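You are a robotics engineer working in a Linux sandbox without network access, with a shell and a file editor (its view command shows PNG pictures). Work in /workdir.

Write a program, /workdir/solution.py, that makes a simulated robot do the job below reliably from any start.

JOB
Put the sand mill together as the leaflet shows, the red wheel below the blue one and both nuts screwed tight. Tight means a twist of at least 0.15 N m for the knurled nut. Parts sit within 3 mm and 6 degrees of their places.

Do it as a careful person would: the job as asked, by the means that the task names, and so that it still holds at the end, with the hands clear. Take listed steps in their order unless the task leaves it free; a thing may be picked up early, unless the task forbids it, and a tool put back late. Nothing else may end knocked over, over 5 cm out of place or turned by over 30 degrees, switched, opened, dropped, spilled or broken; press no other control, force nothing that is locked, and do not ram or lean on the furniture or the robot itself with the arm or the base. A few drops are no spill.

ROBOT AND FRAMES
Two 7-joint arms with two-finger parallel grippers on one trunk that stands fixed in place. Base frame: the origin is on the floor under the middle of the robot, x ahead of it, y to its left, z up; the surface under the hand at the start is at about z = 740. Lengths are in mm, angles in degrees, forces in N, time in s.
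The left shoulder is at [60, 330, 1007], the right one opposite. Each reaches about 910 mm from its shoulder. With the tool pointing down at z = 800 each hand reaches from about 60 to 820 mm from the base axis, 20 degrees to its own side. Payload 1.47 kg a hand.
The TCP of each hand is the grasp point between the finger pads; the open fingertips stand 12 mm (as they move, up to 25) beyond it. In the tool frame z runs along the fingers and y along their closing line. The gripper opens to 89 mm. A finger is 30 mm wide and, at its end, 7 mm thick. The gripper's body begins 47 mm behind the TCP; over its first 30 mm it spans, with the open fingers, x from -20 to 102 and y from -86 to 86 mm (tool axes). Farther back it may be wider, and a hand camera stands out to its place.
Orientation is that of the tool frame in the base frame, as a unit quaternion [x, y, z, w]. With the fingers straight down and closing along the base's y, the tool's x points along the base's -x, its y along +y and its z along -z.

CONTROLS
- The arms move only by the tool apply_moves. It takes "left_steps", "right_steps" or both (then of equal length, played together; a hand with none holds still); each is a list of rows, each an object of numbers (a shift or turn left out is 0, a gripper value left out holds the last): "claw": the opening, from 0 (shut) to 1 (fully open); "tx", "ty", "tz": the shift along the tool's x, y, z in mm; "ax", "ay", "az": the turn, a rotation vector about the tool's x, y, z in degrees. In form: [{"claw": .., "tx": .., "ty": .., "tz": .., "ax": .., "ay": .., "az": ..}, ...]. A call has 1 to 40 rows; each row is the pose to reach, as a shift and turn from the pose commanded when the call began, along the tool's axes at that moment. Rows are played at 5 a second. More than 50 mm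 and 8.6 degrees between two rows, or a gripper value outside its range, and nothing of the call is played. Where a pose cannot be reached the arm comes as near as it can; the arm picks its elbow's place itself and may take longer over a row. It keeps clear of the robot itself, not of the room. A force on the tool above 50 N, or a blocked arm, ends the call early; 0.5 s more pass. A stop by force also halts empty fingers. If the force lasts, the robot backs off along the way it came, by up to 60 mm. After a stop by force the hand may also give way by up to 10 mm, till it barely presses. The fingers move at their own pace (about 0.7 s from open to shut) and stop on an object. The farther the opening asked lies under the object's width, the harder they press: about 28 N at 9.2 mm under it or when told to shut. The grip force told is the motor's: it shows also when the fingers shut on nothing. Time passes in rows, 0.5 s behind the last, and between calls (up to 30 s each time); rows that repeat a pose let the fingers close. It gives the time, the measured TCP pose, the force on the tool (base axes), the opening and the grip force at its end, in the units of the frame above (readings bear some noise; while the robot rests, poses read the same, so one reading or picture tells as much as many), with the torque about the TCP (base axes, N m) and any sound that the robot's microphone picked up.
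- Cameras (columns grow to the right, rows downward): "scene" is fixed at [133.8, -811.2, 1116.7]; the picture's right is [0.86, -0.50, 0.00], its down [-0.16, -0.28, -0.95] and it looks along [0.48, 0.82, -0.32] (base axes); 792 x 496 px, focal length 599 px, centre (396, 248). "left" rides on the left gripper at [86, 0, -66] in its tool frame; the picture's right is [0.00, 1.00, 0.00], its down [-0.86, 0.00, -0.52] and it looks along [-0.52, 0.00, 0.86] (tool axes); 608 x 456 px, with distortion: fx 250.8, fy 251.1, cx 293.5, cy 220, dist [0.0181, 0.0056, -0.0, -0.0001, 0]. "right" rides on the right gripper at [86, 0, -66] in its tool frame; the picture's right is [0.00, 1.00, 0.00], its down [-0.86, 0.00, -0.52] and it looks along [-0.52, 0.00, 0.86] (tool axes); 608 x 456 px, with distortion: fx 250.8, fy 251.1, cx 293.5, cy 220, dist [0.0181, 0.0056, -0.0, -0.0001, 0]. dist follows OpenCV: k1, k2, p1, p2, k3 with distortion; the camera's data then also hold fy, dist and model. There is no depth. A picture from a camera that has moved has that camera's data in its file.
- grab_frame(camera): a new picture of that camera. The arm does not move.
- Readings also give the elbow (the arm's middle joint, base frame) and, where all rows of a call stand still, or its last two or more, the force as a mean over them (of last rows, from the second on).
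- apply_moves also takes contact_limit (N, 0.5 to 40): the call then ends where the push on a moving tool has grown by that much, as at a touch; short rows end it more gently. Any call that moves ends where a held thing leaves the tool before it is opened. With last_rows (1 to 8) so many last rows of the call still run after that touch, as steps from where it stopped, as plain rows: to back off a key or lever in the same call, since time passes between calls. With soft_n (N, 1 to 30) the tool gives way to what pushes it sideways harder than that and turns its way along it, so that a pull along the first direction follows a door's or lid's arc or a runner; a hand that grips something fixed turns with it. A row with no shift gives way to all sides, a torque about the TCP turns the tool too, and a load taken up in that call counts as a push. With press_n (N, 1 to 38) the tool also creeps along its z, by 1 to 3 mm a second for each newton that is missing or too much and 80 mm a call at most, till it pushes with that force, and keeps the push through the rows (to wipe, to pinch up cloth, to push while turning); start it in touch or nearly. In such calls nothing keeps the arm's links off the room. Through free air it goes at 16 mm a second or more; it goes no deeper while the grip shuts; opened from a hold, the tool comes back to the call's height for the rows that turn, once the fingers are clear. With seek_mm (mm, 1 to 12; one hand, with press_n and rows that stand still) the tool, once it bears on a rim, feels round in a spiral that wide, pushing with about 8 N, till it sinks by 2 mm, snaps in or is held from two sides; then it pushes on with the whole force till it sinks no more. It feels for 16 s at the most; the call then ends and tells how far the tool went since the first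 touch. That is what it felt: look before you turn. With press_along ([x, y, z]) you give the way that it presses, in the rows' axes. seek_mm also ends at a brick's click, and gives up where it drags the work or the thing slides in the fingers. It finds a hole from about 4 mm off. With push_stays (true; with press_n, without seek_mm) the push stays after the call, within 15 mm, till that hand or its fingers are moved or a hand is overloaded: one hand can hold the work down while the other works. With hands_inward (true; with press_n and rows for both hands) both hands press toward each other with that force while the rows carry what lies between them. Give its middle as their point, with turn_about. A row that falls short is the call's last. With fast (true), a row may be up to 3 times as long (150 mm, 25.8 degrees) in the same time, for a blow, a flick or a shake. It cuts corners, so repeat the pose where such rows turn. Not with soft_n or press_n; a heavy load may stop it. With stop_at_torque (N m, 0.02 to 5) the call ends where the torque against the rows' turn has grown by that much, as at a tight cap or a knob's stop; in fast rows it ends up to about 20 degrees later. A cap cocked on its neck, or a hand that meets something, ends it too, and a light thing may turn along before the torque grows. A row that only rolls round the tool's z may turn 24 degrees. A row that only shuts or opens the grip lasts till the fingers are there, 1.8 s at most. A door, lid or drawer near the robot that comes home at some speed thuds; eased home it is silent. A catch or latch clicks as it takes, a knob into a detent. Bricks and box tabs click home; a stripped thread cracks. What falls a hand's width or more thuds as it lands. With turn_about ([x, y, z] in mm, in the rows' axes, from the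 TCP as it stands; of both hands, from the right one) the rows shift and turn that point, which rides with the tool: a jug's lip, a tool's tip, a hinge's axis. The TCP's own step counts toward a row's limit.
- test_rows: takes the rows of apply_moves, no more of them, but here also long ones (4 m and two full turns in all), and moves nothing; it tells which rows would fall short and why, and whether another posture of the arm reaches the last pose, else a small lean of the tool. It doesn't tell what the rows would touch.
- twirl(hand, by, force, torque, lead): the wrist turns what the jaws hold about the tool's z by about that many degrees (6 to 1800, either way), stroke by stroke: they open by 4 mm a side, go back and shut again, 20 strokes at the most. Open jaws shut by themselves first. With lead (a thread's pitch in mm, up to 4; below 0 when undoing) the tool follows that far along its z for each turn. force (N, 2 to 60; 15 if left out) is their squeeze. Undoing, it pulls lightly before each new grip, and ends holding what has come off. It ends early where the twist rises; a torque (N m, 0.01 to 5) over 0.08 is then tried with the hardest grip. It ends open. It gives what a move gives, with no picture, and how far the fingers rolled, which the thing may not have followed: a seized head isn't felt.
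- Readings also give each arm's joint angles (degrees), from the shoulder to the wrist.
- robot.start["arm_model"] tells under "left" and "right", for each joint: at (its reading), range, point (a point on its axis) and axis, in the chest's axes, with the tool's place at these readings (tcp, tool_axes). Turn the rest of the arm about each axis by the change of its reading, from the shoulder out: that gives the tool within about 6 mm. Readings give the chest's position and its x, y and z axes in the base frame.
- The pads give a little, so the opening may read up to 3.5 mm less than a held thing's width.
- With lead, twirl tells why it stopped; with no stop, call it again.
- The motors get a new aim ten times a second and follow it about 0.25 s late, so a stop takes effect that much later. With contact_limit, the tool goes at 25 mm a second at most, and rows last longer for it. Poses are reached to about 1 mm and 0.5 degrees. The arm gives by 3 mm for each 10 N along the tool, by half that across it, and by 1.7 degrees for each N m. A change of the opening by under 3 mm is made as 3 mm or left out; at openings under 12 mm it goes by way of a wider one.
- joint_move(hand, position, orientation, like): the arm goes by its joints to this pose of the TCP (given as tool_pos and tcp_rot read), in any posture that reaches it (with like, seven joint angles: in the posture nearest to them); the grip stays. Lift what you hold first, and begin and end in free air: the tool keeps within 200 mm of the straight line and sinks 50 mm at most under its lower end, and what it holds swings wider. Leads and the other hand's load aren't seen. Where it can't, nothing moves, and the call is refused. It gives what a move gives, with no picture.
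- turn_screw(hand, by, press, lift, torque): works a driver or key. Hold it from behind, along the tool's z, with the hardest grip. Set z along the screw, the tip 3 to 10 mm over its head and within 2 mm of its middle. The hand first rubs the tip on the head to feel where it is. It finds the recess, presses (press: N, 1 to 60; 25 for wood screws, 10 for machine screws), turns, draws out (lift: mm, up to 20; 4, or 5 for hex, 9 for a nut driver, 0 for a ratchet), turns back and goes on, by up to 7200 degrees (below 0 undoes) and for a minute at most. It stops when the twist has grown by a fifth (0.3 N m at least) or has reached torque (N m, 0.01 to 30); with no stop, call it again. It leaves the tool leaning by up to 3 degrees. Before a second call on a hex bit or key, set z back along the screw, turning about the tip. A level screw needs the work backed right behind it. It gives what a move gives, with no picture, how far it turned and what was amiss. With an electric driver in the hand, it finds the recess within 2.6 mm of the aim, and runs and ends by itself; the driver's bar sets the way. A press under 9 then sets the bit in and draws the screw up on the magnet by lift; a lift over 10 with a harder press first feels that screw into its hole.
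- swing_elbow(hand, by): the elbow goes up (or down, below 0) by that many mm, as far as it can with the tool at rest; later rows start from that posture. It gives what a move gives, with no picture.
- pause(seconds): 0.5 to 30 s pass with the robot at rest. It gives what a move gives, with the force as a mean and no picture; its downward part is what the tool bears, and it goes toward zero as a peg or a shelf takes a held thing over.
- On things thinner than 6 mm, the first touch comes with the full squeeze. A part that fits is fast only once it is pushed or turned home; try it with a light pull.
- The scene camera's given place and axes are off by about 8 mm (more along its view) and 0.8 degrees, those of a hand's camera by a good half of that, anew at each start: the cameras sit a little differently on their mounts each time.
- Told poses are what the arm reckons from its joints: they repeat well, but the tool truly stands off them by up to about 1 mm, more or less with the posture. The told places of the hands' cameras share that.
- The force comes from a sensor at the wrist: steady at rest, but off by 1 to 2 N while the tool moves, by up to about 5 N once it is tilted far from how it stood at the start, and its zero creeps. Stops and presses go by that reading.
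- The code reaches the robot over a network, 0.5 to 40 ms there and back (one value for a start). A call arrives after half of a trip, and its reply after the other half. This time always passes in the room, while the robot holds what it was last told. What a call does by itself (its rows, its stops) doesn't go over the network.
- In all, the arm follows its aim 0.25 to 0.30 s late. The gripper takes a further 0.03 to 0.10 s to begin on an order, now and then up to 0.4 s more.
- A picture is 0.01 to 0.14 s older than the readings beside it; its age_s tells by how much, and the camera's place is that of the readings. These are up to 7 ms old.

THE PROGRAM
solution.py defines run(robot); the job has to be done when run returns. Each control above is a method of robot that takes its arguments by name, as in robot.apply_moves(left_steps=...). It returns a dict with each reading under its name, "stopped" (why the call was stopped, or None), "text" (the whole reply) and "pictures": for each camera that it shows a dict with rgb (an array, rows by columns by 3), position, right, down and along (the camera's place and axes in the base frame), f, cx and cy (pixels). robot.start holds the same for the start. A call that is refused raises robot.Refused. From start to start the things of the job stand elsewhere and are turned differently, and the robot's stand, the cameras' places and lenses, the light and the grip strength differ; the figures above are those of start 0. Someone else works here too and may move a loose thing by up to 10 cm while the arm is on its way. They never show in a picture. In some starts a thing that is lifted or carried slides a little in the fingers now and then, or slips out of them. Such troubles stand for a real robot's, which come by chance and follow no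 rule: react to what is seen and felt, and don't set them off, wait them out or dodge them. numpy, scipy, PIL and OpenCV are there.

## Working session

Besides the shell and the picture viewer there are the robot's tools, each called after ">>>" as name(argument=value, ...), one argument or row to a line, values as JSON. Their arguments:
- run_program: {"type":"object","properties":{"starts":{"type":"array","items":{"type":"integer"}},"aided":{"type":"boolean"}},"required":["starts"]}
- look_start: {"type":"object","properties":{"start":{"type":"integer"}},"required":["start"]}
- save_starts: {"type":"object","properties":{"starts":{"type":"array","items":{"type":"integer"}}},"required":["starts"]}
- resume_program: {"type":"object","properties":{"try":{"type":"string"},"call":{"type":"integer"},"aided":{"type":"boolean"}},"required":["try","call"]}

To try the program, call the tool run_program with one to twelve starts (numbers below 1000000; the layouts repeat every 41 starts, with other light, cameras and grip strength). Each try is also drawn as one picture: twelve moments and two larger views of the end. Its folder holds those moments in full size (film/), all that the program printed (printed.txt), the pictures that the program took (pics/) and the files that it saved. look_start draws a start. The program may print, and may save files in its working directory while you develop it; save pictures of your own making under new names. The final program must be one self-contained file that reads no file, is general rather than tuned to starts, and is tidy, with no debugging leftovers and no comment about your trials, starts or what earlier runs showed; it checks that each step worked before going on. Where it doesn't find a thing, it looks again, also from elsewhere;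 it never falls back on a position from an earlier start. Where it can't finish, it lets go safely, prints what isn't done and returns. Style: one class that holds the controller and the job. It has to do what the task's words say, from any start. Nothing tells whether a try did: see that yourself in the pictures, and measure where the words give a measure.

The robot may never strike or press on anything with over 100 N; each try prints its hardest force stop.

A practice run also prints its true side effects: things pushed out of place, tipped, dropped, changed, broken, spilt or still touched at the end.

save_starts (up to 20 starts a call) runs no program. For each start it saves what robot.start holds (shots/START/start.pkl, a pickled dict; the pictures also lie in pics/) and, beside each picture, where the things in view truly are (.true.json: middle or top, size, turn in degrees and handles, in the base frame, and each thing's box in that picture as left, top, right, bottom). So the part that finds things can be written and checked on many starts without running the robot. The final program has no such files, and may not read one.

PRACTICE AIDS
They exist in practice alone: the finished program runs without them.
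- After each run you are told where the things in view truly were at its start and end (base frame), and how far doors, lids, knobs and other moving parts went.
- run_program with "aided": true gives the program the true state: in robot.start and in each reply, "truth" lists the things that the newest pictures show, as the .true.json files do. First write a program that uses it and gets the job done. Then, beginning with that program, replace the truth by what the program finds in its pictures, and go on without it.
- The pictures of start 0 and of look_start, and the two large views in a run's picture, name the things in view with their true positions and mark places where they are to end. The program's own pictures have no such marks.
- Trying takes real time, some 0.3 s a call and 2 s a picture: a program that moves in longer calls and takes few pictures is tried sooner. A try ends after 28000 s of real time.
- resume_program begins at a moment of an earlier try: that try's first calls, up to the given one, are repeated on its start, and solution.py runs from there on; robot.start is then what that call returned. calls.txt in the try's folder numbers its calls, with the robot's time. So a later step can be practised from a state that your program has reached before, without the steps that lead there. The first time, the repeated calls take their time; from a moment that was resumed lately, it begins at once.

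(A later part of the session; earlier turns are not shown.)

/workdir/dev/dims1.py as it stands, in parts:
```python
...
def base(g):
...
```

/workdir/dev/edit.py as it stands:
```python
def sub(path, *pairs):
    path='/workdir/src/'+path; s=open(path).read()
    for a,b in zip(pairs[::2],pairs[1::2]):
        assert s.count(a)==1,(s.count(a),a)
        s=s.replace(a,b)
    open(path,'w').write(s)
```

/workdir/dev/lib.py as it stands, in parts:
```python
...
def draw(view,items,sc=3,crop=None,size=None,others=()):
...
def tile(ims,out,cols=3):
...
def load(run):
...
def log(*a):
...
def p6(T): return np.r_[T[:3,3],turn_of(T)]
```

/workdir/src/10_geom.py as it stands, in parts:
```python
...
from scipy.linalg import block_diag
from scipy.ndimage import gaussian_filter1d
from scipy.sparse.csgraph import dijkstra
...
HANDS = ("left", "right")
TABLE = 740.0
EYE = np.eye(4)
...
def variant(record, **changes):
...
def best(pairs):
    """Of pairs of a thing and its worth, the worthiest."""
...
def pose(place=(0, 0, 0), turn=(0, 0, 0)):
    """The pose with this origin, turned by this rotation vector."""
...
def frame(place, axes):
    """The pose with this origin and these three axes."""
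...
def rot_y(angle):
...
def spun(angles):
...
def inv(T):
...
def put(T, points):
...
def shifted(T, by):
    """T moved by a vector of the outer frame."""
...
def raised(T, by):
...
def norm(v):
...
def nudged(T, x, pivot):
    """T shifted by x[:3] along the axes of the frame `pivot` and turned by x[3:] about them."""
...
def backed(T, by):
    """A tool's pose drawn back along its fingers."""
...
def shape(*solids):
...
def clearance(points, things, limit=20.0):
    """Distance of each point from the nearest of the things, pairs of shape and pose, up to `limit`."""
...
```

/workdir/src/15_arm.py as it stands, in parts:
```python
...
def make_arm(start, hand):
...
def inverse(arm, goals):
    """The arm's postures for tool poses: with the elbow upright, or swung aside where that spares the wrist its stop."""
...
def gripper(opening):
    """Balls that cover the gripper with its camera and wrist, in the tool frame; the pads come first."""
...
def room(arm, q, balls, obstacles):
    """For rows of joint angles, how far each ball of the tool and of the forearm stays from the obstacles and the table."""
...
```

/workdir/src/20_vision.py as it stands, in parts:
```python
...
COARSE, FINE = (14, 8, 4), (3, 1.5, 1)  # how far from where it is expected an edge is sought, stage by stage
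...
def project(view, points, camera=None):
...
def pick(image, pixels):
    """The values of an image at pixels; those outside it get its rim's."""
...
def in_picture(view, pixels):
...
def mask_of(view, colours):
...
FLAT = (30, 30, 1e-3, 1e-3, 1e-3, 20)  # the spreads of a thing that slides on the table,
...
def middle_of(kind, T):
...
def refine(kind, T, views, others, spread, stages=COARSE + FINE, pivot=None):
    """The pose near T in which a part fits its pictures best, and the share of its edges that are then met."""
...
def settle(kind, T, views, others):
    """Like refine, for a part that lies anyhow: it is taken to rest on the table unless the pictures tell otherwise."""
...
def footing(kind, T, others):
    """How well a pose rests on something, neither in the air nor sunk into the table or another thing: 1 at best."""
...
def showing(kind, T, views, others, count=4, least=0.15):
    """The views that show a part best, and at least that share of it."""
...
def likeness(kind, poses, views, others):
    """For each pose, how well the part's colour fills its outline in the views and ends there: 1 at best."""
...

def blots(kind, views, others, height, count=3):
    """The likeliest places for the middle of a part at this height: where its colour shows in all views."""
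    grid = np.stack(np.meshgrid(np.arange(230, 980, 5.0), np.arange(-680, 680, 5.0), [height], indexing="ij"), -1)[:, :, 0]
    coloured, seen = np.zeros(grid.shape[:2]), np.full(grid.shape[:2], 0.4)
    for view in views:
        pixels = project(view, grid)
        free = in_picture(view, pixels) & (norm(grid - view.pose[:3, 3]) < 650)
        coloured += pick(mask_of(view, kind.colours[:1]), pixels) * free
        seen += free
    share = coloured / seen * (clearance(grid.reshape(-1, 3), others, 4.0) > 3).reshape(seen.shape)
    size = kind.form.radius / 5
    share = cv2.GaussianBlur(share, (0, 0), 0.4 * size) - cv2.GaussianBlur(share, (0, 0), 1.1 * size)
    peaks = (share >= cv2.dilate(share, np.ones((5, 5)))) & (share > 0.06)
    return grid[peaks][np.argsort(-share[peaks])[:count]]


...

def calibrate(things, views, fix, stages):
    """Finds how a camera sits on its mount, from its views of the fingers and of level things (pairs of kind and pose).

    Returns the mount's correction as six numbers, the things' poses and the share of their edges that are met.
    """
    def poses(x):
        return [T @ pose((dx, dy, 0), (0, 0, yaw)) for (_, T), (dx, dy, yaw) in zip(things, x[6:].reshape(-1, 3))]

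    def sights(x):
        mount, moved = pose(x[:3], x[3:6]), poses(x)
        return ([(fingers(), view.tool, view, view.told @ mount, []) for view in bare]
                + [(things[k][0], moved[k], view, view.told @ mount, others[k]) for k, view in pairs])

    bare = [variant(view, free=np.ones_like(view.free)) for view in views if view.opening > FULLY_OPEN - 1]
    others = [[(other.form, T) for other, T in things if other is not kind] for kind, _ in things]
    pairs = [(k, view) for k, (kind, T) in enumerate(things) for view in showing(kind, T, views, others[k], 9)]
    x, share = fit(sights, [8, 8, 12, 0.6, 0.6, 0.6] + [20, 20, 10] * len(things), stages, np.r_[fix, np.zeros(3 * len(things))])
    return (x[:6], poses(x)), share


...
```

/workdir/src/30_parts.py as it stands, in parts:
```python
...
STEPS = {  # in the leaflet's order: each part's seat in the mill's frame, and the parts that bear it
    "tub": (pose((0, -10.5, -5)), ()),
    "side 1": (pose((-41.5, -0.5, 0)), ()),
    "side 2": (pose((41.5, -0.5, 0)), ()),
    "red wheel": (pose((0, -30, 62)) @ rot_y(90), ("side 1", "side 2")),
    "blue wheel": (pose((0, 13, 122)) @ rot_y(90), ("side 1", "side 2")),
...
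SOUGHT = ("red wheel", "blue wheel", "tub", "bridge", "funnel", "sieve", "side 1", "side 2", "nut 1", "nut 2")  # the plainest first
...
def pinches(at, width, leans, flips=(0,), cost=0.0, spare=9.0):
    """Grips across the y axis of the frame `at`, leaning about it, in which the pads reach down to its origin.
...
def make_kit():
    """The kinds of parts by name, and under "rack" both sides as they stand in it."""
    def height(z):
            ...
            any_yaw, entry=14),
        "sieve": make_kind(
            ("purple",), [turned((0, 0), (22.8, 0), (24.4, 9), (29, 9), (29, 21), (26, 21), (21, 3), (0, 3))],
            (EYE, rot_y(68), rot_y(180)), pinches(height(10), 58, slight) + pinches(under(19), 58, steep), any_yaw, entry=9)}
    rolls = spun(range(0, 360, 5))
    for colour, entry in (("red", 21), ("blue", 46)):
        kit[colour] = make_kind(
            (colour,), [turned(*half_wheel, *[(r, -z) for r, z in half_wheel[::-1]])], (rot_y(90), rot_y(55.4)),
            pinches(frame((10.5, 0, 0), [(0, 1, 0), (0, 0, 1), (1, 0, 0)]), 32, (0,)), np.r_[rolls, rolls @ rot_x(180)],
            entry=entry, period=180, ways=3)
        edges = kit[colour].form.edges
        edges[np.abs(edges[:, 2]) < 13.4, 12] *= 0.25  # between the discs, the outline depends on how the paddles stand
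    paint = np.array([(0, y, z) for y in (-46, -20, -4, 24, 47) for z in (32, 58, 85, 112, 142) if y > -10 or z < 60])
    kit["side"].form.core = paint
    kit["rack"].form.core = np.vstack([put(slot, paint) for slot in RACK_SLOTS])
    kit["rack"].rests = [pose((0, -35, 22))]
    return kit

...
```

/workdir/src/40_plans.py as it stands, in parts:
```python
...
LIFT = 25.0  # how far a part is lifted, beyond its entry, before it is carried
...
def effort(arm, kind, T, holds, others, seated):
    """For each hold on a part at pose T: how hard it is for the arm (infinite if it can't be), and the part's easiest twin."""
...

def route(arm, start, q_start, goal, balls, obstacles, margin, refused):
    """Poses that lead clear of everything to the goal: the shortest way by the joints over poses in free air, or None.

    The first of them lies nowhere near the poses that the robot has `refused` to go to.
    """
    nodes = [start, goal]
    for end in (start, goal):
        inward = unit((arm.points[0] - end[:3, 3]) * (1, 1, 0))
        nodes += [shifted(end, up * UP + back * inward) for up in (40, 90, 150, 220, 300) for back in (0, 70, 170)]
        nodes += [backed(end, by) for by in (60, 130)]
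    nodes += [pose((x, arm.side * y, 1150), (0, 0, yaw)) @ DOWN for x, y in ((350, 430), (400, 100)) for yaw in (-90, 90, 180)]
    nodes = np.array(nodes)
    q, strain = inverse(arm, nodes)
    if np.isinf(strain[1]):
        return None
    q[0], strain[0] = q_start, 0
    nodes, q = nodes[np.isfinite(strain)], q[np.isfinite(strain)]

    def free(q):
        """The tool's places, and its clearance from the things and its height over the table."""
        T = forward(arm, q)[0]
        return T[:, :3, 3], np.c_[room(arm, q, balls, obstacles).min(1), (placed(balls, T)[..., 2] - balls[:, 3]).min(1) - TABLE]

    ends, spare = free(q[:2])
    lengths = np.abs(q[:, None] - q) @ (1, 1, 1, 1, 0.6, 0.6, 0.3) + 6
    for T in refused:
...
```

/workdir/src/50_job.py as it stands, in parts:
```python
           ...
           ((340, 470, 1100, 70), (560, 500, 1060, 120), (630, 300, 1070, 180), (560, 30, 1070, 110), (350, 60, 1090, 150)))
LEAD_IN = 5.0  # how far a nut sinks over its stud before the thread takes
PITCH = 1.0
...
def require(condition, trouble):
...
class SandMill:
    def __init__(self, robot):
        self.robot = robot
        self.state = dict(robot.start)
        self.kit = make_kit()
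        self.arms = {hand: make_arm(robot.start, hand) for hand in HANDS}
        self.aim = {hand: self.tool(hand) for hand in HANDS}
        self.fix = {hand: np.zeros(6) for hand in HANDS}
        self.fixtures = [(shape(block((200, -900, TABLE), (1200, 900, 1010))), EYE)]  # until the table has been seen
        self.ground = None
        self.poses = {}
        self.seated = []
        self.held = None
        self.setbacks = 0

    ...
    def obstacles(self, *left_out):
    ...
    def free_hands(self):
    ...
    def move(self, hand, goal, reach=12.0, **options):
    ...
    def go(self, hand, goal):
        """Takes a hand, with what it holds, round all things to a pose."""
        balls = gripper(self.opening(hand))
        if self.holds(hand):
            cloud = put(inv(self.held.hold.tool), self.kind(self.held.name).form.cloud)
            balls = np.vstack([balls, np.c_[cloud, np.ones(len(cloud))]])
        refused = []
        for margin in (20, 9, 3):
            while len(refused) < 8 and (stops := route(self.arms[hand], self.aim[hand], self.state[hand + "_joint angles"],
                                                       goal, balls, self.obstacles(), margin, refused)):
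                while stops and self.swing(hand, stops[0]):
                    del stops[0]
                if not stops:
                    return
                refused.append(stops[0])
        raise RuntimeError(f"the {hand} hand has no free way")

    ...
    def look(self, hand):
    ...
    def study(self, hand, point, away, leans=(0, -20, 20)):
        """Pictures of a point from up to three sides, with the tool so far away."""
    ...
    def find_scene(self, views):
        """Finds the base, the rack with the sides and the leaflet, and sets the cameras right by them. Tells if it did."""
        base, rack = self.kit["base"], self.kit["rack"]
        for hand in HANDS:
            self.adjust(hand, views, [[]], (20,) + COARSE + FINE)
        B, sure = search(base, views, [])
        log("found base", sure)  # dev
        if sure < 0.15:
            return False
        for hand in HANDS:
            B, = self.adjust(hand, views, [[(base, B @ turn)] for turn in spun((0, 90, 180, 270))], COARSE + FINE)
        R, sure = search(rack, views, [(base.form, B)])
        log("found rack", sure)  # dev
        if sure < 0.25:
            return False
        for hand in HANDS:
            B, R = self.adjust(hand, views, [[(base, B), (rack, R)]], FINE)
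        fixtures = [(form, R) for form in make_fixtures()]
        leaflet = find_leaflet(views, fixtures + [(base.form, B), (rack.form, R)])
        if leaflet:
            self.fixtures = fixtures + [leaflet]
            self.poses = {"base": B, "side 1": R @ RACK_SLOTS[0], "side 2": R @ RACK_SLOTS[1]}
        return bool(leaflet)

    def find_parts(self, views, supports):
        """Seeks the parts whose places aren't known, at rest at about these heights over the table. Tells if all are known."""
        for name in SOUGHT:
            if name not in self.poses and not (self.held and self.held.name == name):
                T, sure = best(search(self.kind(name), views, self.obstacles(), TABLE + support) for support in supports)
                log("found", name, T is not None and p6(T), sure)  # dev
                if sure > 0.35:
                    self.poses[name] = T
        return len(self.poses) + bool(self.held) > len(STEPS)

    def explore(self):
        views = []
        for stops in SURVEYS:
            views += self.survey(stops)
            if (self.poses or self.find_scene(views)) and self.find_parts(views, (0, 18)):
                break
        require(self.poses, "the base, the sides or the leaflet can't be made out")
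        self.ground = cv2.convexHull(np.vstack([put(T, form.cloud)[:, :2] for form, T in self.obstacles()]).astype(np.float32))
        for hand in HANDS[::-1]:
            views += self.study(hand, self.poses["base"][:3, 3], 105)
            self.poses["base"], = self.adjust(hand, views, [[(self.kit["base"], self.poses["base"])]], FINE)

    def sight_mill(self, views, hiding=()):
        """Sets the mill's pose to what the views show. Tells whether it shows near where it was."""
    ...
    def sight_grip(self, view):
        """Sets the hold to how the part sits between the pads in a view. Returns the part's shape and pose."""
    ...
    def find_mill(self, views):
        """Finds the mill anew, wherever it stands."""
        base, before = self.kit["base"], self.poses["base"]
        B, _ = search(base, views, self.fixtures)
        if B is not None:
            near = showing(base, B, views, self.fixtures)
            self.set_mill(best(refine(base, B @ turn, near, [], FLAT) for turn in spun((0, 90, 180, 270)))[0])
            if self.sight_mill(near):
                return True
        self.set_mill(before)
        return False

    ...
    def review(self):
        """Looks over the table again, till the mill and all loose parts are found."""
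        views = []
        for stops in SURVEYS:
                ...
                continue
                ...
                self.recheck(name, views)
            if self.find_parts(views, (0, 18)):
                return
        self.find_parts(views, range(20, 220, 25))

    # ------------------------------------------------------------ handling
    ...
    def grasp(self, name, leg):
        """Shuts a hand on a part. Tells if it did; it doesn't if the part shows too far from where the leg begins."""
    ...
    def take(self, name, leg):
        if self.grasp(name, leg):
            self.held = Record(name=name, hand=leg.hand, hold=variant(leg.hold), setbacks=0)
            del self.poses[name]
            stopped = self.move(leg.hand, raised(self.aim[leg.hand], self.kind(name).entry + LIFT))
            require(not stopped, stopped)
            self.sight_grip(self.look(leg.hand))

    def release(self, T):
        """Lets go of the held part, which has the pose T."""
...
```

View /workdir/runs/023_start7/film.png

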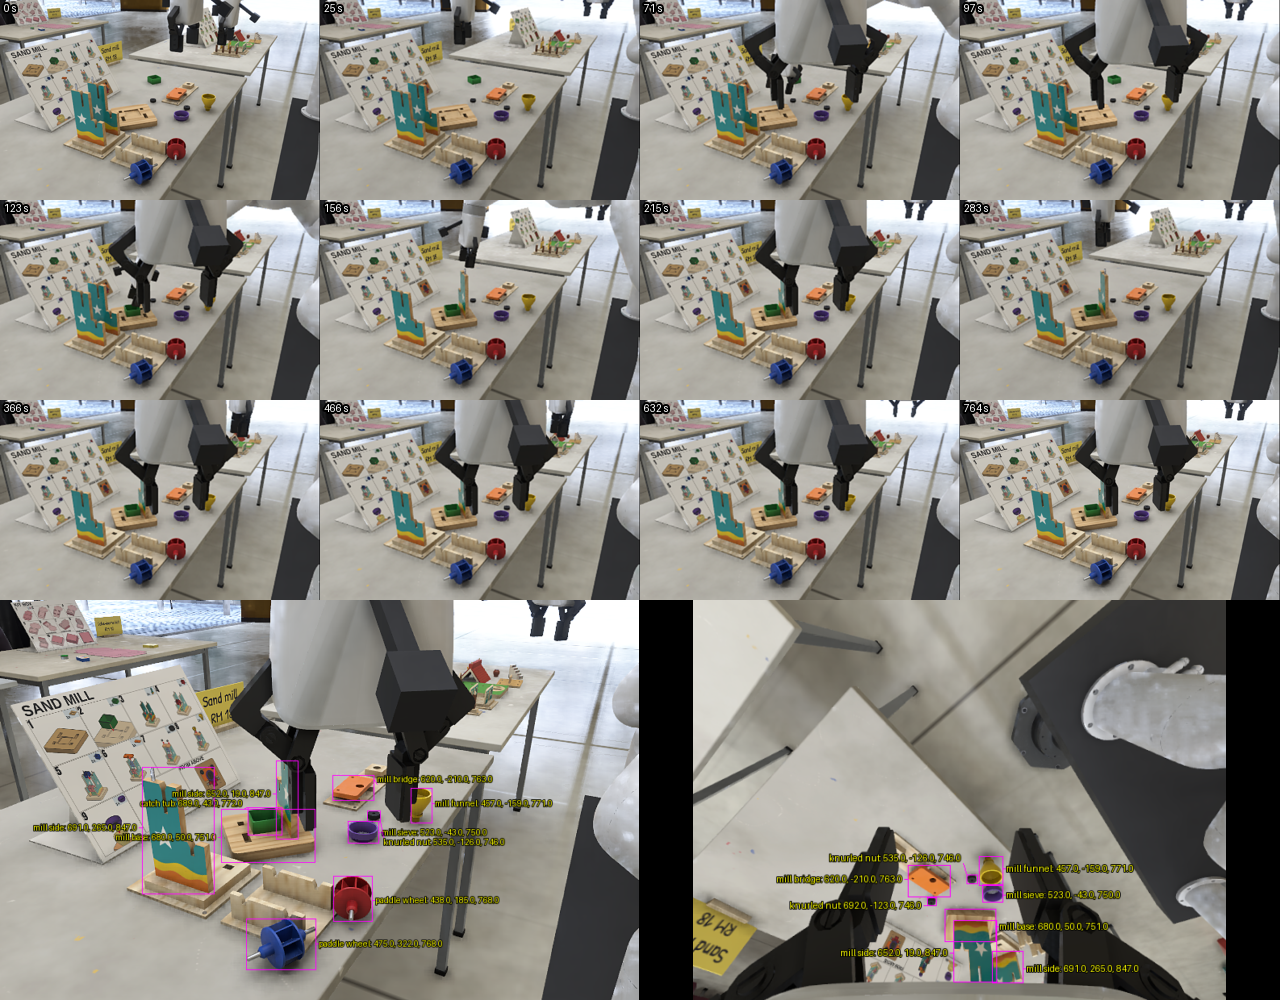

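```bash
cd /workdir && python - <<'E'
import sys; sys.path.insert(0,'dev')
from lib import *
kit=make_kit(); d=load('023_start6'); i0=[i for i,p in enumerate(d['pics']) if p['call']>114][0]
V=[d['view'](i) for i in range(i0,i0+10)]; T=pose((552,110,788),(0,0,-153))@rot_y(90)
tile([draw(v,[(kit['red'].form,T)],size=260,crop=np.r_[c-70,c+70]) for v in V for c in [project(v,T[:3,3])]],'v/a.png',5)
s=d['snap'][d['pics'][i0]['call']]; P=s['poses']; O=d['fixtures']+[(kit[n.split()[0]].form,X) for n,X in P.items() if n!='red wheel']
print(p6(inv(P['base'])@T))
for h in HANDS: print(effort(make_arm(d['start'],h),kit['red'],T,kit['red'].holds,O,False)[0])
E
```

```text
[  79.44   -1.12   26.   -100.28   42.41  100.28]
[1.53]
[inf]
```

View /workdir/v/a.png

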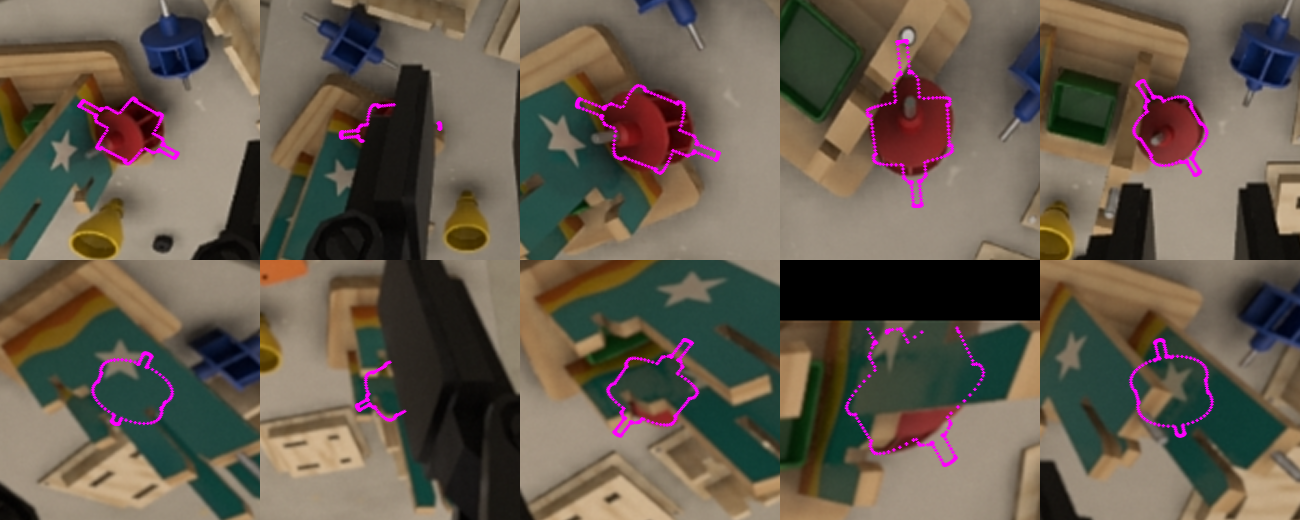

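```bash
cd /workdir && python - <<'E'
import sys,re; sys.path.insert(0,'dev')
from edit import sub
p='src/20_vision.py'; s=open(p).read()
a=s.index('def blots('); b=s.index('def calibrate(')
s=s[:a]+'''def blots(kind, views, others, heights, count=3):
    """The likeliest places for the middle of a part, at one of these heights: where its colour shows in all views."""
    grid = np.stack(np.meshgrid(np.arange(230, 980, 5.0), np.arange(-680, 680, 5.0), heights, indexing="ij"), -1)
    coloured, seen = np.zeros(grid.shape[:3]), np.full(grid.shape[:3], 0.4)
    for view in views:
        pixels = project(view, grid)
        free = in_picture(view, pixels) & (norm(grid - view.pose[:3, 3]) < 650)
        coloured += pick(mask_of(view, kind.colours[:1]), pixels) * free
        seen += free
    share = coloured / seen * (clearance(grid.reshape(-1, 3), others, 4.0) > 3).reshape(seen.shape)
    size = np.array([1, 1, 0]) * kind.form.radius / 5
    share = gaussian_filter(share, 0.4 * size) - gaussian_filter(share, 1.1 * size)
    peaks = (share >= maximum_filter(share, (5, 5, 9))) & (share > 0.06)
    return grid[peaks][np.argsort(-share[peaks])[:count]]


def resting(kind, views, others, support):
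    """Guesses at a part that is at rest at about this height: likeness, pose, and how usual that is."""
    steps = 6.0 * np.arange(-int(kind.form.radius / 22), int(kind.form.radius / 22) + 1)
    shifts = np.array([(x, y, 0) for x in steps for y in steps])
    gap = min(35, kind.period / kind.ways / 2)
    for rest in kind.rests:
        turns = np.arange(0, kind.period, 360 if kind.round and abs(rest[2, 2]) > 0.99 else 10)
        yaws = np.repeat(turns, len(shifts))
        for place in blots(kind, views, others, [support + middle_of(kind, rest)[2]]):
            poses = shifted(np.repeat(spun(turns) @ rest, len(shifts), 0), np.tile(shifts, (len(turns), 1)) + (*place[:2], support))
            score = likeness(kind, poses, views, others)
            for _ in range(kind.ways):
                k = score.argmax()
                yield score[k], poses[k], 1.0 if rest is kind.rests[0] else 0.85
                score[np.abs((yaws - yaws[k] + kind.period / 2) % kind.period - kind.period / 2) < gap] = -1


def tumbled(kind, views, others, count=2000):
    """Guesses at a part that may lie anyhow, at any height."""
    for place in blots(kind, views, others, TABLE + np.arange(8, 260, 10)):
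        turns = Rotation.random(count).as_matrix()
        poses = np.tile(EYE, (count, 1, 1))
        poses[:, :3, :3] = turns
        poses[:, :3, 3] = np.random.normal(place, kind.form.radius / 12, (count, 3)) - turns @ kind.form.core.mean(0)
        score = likeness(kind, poses, views, others)
        for _ in range(16):
            k = score.argmax()
            yield score[k], poses[k], 0.85
            score[np.einsum("nij,tij->nt", turns, turns[k] @ kind.twins[:, :3, :3]).max(1) > 2.8] = -1


def sureness(kind, T, share, views, others):
    return share * np.clip(1.5 * likeness(kind, T[None], views, others)[0], 0, 1)


def search(kind, views, others, support):
    """Seeks a part in the views, at rest at about this height or, with none, anyhow. Returns its pose and how sure that is."""
    guesses = resting(kind, views, others, support) if support else tumbled(kind, views, others)
    guesses = sorted(guesses, key=lambda guess: -guess[0])
    found = (None, 0.0)
    for score, T, usual in guesses[:6 if support else 24]:
        near = showing(kind, T, views, others)
        if near and score > max(0.15, guesses[0][0] - 0.25):
            T, share = refine(kind, T, near, others, FLAT) if kind.level else settle(kind, T, near, others)
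            sure = usual * footing(kind, T, others) * sureness(kind, T, share, near, others)
            log("    guess", round(score, 2), p6(T), round(share, 2), round(sure, 2))  # dev
            found = best([found, (T, sure)])
    return found


'''+s[b:]
open(p,'w').write(s)
sub('10_geom.py','import gaussian_filter1d','import gaussian_filter, gaussian_filter1d, maximum_filter')
sub('30_parts.py',
'''            pinches(frame((10.5, 0, 0), [(0, 1, 0), (0, 0, 1), (1, 0, 0)]), 32, (0,)), np.r_''',
'''            pinches(frame((10.5, 0, 0), [(0, 1, 0), (0, 0, 1), (1, 0, 0)]), 32, (0,))
            + [hold for lean in (30, 50, 70, 90) for hold in pinches(rot_y(lean) @ height(-12), 55.6, (0,), both, 4.0)], np.r_''')
sub('40_plans.py',
'def route(arm, start, q_start, goal, balls, obstacles, margin, refused):','def route(arm, start, q_start, goal, balls, obstacles, margin, scattered, refused):',
'''    The first of them lies nowhere near the poses that the robot has `refused` to go to.
''','''    So many `scattered` poses are tried round each end, too. The way doesn't begin toward a pose that was `refused`.
''',
'''        nodes += [backed(end, by) for by in (60, 130)]
''','''        nodes += [backed(end, by) for by in (60, 130)]
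        nodes += [nudged(end, x, pose(end[:3, 3])) for x in np.random.normal((0, 0, 50, 0, 0, 0), (70, 70, 50, 10, 10, 15), (scattered, 6))]
''',
'''    nodes, q = nodes[np.isfinite(strain)], q[np.isfinite(strain)]
''','''    usable = np.isfinite(strain) & ((room(arm, q, balls, obstacles).min(1) > 2) | (np.arange(len(q)) < 2))
    nodes, q = nodes[usable], q[usable]
''')
sub('50_job.py',
'''        for margin in (20, 9, 3):''','''        for margin, scattered in ((20, 0), (9, 0), (9, 60), (3, 0), (3, 100)):''',
'margin, refused)):','margin, scattered, refused)):',
'''            self.held = None
            raise''','''            self.held, self.poses[held.name] = None, held.origin
            raise''',
'B, sure = search(base, views, [])','B, sure = search(base, views, [], TABLE)',
'R, sure = search(rack, views, [(base.form, B)])','R, sure = search(rack, views, [(base.form, B)], TABLE)',
'B, _ = search(base, views, self.fixtures)','B, _ = search(base, views, self.fixtures, TABLE)',
'''    def find_parts(self, views, supports):
        """Seeks the parts whose places aren't known, at rest at about these heights over the table. Tells if all are known."""
        for name in SOUGHT:
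            if name not in self.poses and not (self.held and self.held.name == name):
                T, sure = best(search(self.kind(name), views, self.obstacles(), TABLE + support) for support in supports)
                log("found", name, T is not None and p6(T), sure)  # dev
                if sure > 0.35:
                    self.poses[name] = T
        return len(self.poses) + bool(self.held) > len(STEPS)
''','''    def lost(self):
        return [name for name in SOUGHT if name not in self.poses and not (self.held and self.held.name == name)]

    def find_parts(self, views):
        """Seeks the parts whose places aren't known, and from near by those that don't show plainly. Tells if all are known."""
        doubtful = {}
        for name in self.lost():
            T, sure = best(search(self.kind(name), views, self.obstacles(), support) for support in SUPPORTS)
            log("found", name, T is not None and p6(T), sure)  # dev
            if sure > 0.65:
                self.poses[name] = T
            else:
                doubtful[name] = (T, sure)
        for name, found in doubtful.items():
            kind, others = self.kind(name), self.obstacles()
            T, sure = best([found, search(kind, views, others, None)])
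            log("rough", name, T is not None and p6(T), sure)  # dev
            if sure > 0.1:
                self.poses[name] = T
                close = views + [view for hand in self.free_hands() for view in self.study(hand, middle_of(kind, T), 120)]
                T, sure = best(search(kind, close, others, support) for support in SUPPORTS + (None,))
                log("close", name, T is not None and p6(T), sure)  # dev
                del self.poses[name]
            if sure > 0.35:
                self.poses[name] = T
        return not self.lost()
''',
'self.find_parts(views, (0, 18)):\n                break','self.find_parts(views):\n                break',
'''            if self.find_parts(views, (0, 18)):
                return
        self.find_parts(views, range(20, 220, 25))
''','''            if self.find_parts(views):
                return
''',
'LEAD_IN = 5.0','SUPPORTS = (TABLE, TABLE + 18)  # the heights at which loose parts mostly rest\nLEAD_IN = 5.0',
'''[[(self.kit["base"], self.poses["base"])]], FINE)
''','''[[(self.kit["base"], self.poses["base"])]], FINE)
        require(self.sight_mill(views[-3:]), "the base doesn't show plainly")
''',
'''        if self.grasp(name, leg):
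            self.held = Record(name=name, hand=leg.hand, hold=variant(leg.hold), setbacks=0)
            del self.poses[name]
            stopped = self.move(leg.hand, raised(self.aim[leg.hand], self.kind(name).entry + LIFT))
            require(not stopped, stopped)
            self.sight_grip(self.look(leg.hand))
''','''        """Grasps and lifts a part. One that stays behind in the fingers is let go where it was."""
        hand, entry = leg.hand, self.kind(name).entry
        if self.grasp(name, leg):
            origin = self.poses.pop(name)
            self.held = Record(name=name, hand=hand, hold=variant(leg.hold), origin=origin, setbacks=0)
            stopped = self.move(hand, raised(self.aim[hand], entry + LIFT))
            require(not stopped, stopped)
            rise = (self.sight_grip(self.look(hand))[1] - origin)[2, 3]
            if rise < entry + 3:
                self.move(hand, raised(self.aim[hand], -rise), 2, contact_limit=4)
                self.release(origin)
''')
E
./build.sh; cat > dev/t_route.py <<'E'
from lib import *
kit=make_kit()
def case(run,call,goalp):
    d=load(run); s=d['snap'][call]; h=s['held']; hand=h.hand; arm=make_arm(d['start'],hand)
    others=d['fixtures']+[(kit[n.split()[0]].form,T) for n,T in s['poses'].items()]
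    goal=raised(pose(goalp[:3],goalp[3:6]),goalp[6])
    balls=gripper(h.hold.width); cloud=put(inv(h.hold.tool),kit[h.name.split()[0]].form.cloud); balls=np.vstack([balls,np.c_[cloud,np.ones(len(cloud))]])
    q0=np.array(s['state'][hand+'_joint angles']); print('goal room',room(arm,inverse(arm,goal[None])[0],balls,others).min())
    for m,sc in ((20, 0), (9, 0), (9, 60),(9, 60),(9, 60), (3, 0), (3, 100),(3, 100)):
        t0=time.time(); st=route(arm,s['aim'][hand],q0,goal,balls,others,m,sc,[]); print(m,sc,st and [p6(T)[:3].round() for T in st],round(time.time()-t0,1))
case('023_start0',117,[665.22,19.68,859.22,178.73,14.47,-7.87,46])
E
python dev/t_route.py
```

```text
1739 solution.py
goal room 8.43181665864655
20 0 None 0.6
9 0 None 0.6
9 60 None 11.7
9 60 [array([516., 109., 980.]), array([641.,  95., 995.]), array([677.,  36., 988.]), array([665.,  20., 905.])] 0.9
9 60 [array([ 514.,   97., 1125.]), array([732.,  58., 911.]), array([665.,  20., 905.])] 3.8
3 0 None 0.6
3 100 [array([ 607.,   99., 1036.]), array([703.,  32., 966.]), array([665.,  20., 905.])] 0.4
3 100 [array([536., 168., 961.]), array([685.,  80., 971.]), array([665.,  20., 905.])] 0.7
```

```bash
cd /workdir; ls; wc -l src/*.py; cat build.sh; ls runs | tail -30
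```

```text
build.sh
dev
pics
runs
shots
solution.py
src
src_020
src_021
start0
tools_truth.py
v
  259 src/10_geom.py
  137 src/15_arm.py
  392 src/20_vision.py
  127 src/30_parts.py
  172 src/40_plans.py
  597 src/50_job.py
 1684 total
#!/bin/bash
# build.sh [final] : concatenates src into solution.py; "final" strips the lines marked "# dev"
cd /workdir
if [ "$1" = final ]; then cat src/*.py | grep -v '# dev$' > solution.py
else cat src/*.py dev/devrun.py $1 > solution.py; fi
python -c "import ast;ast.parse(open('/workdir/solution.py').read())" && wc -l solution.py
019_start18
020_start18
020_start2
020_start27
020_start34
021_start1
021_start13
021_start2
021_start22
021_start24
021_start27
021_start3
021_start36
021_start5
021_start7
021_start8
021_start9
022_start13
022_start3
022_start5
023_start0
023_start14
023_start24
023_start29
023_start39
023_start40
023_start5
023_start6
023_start7
023_start8
```

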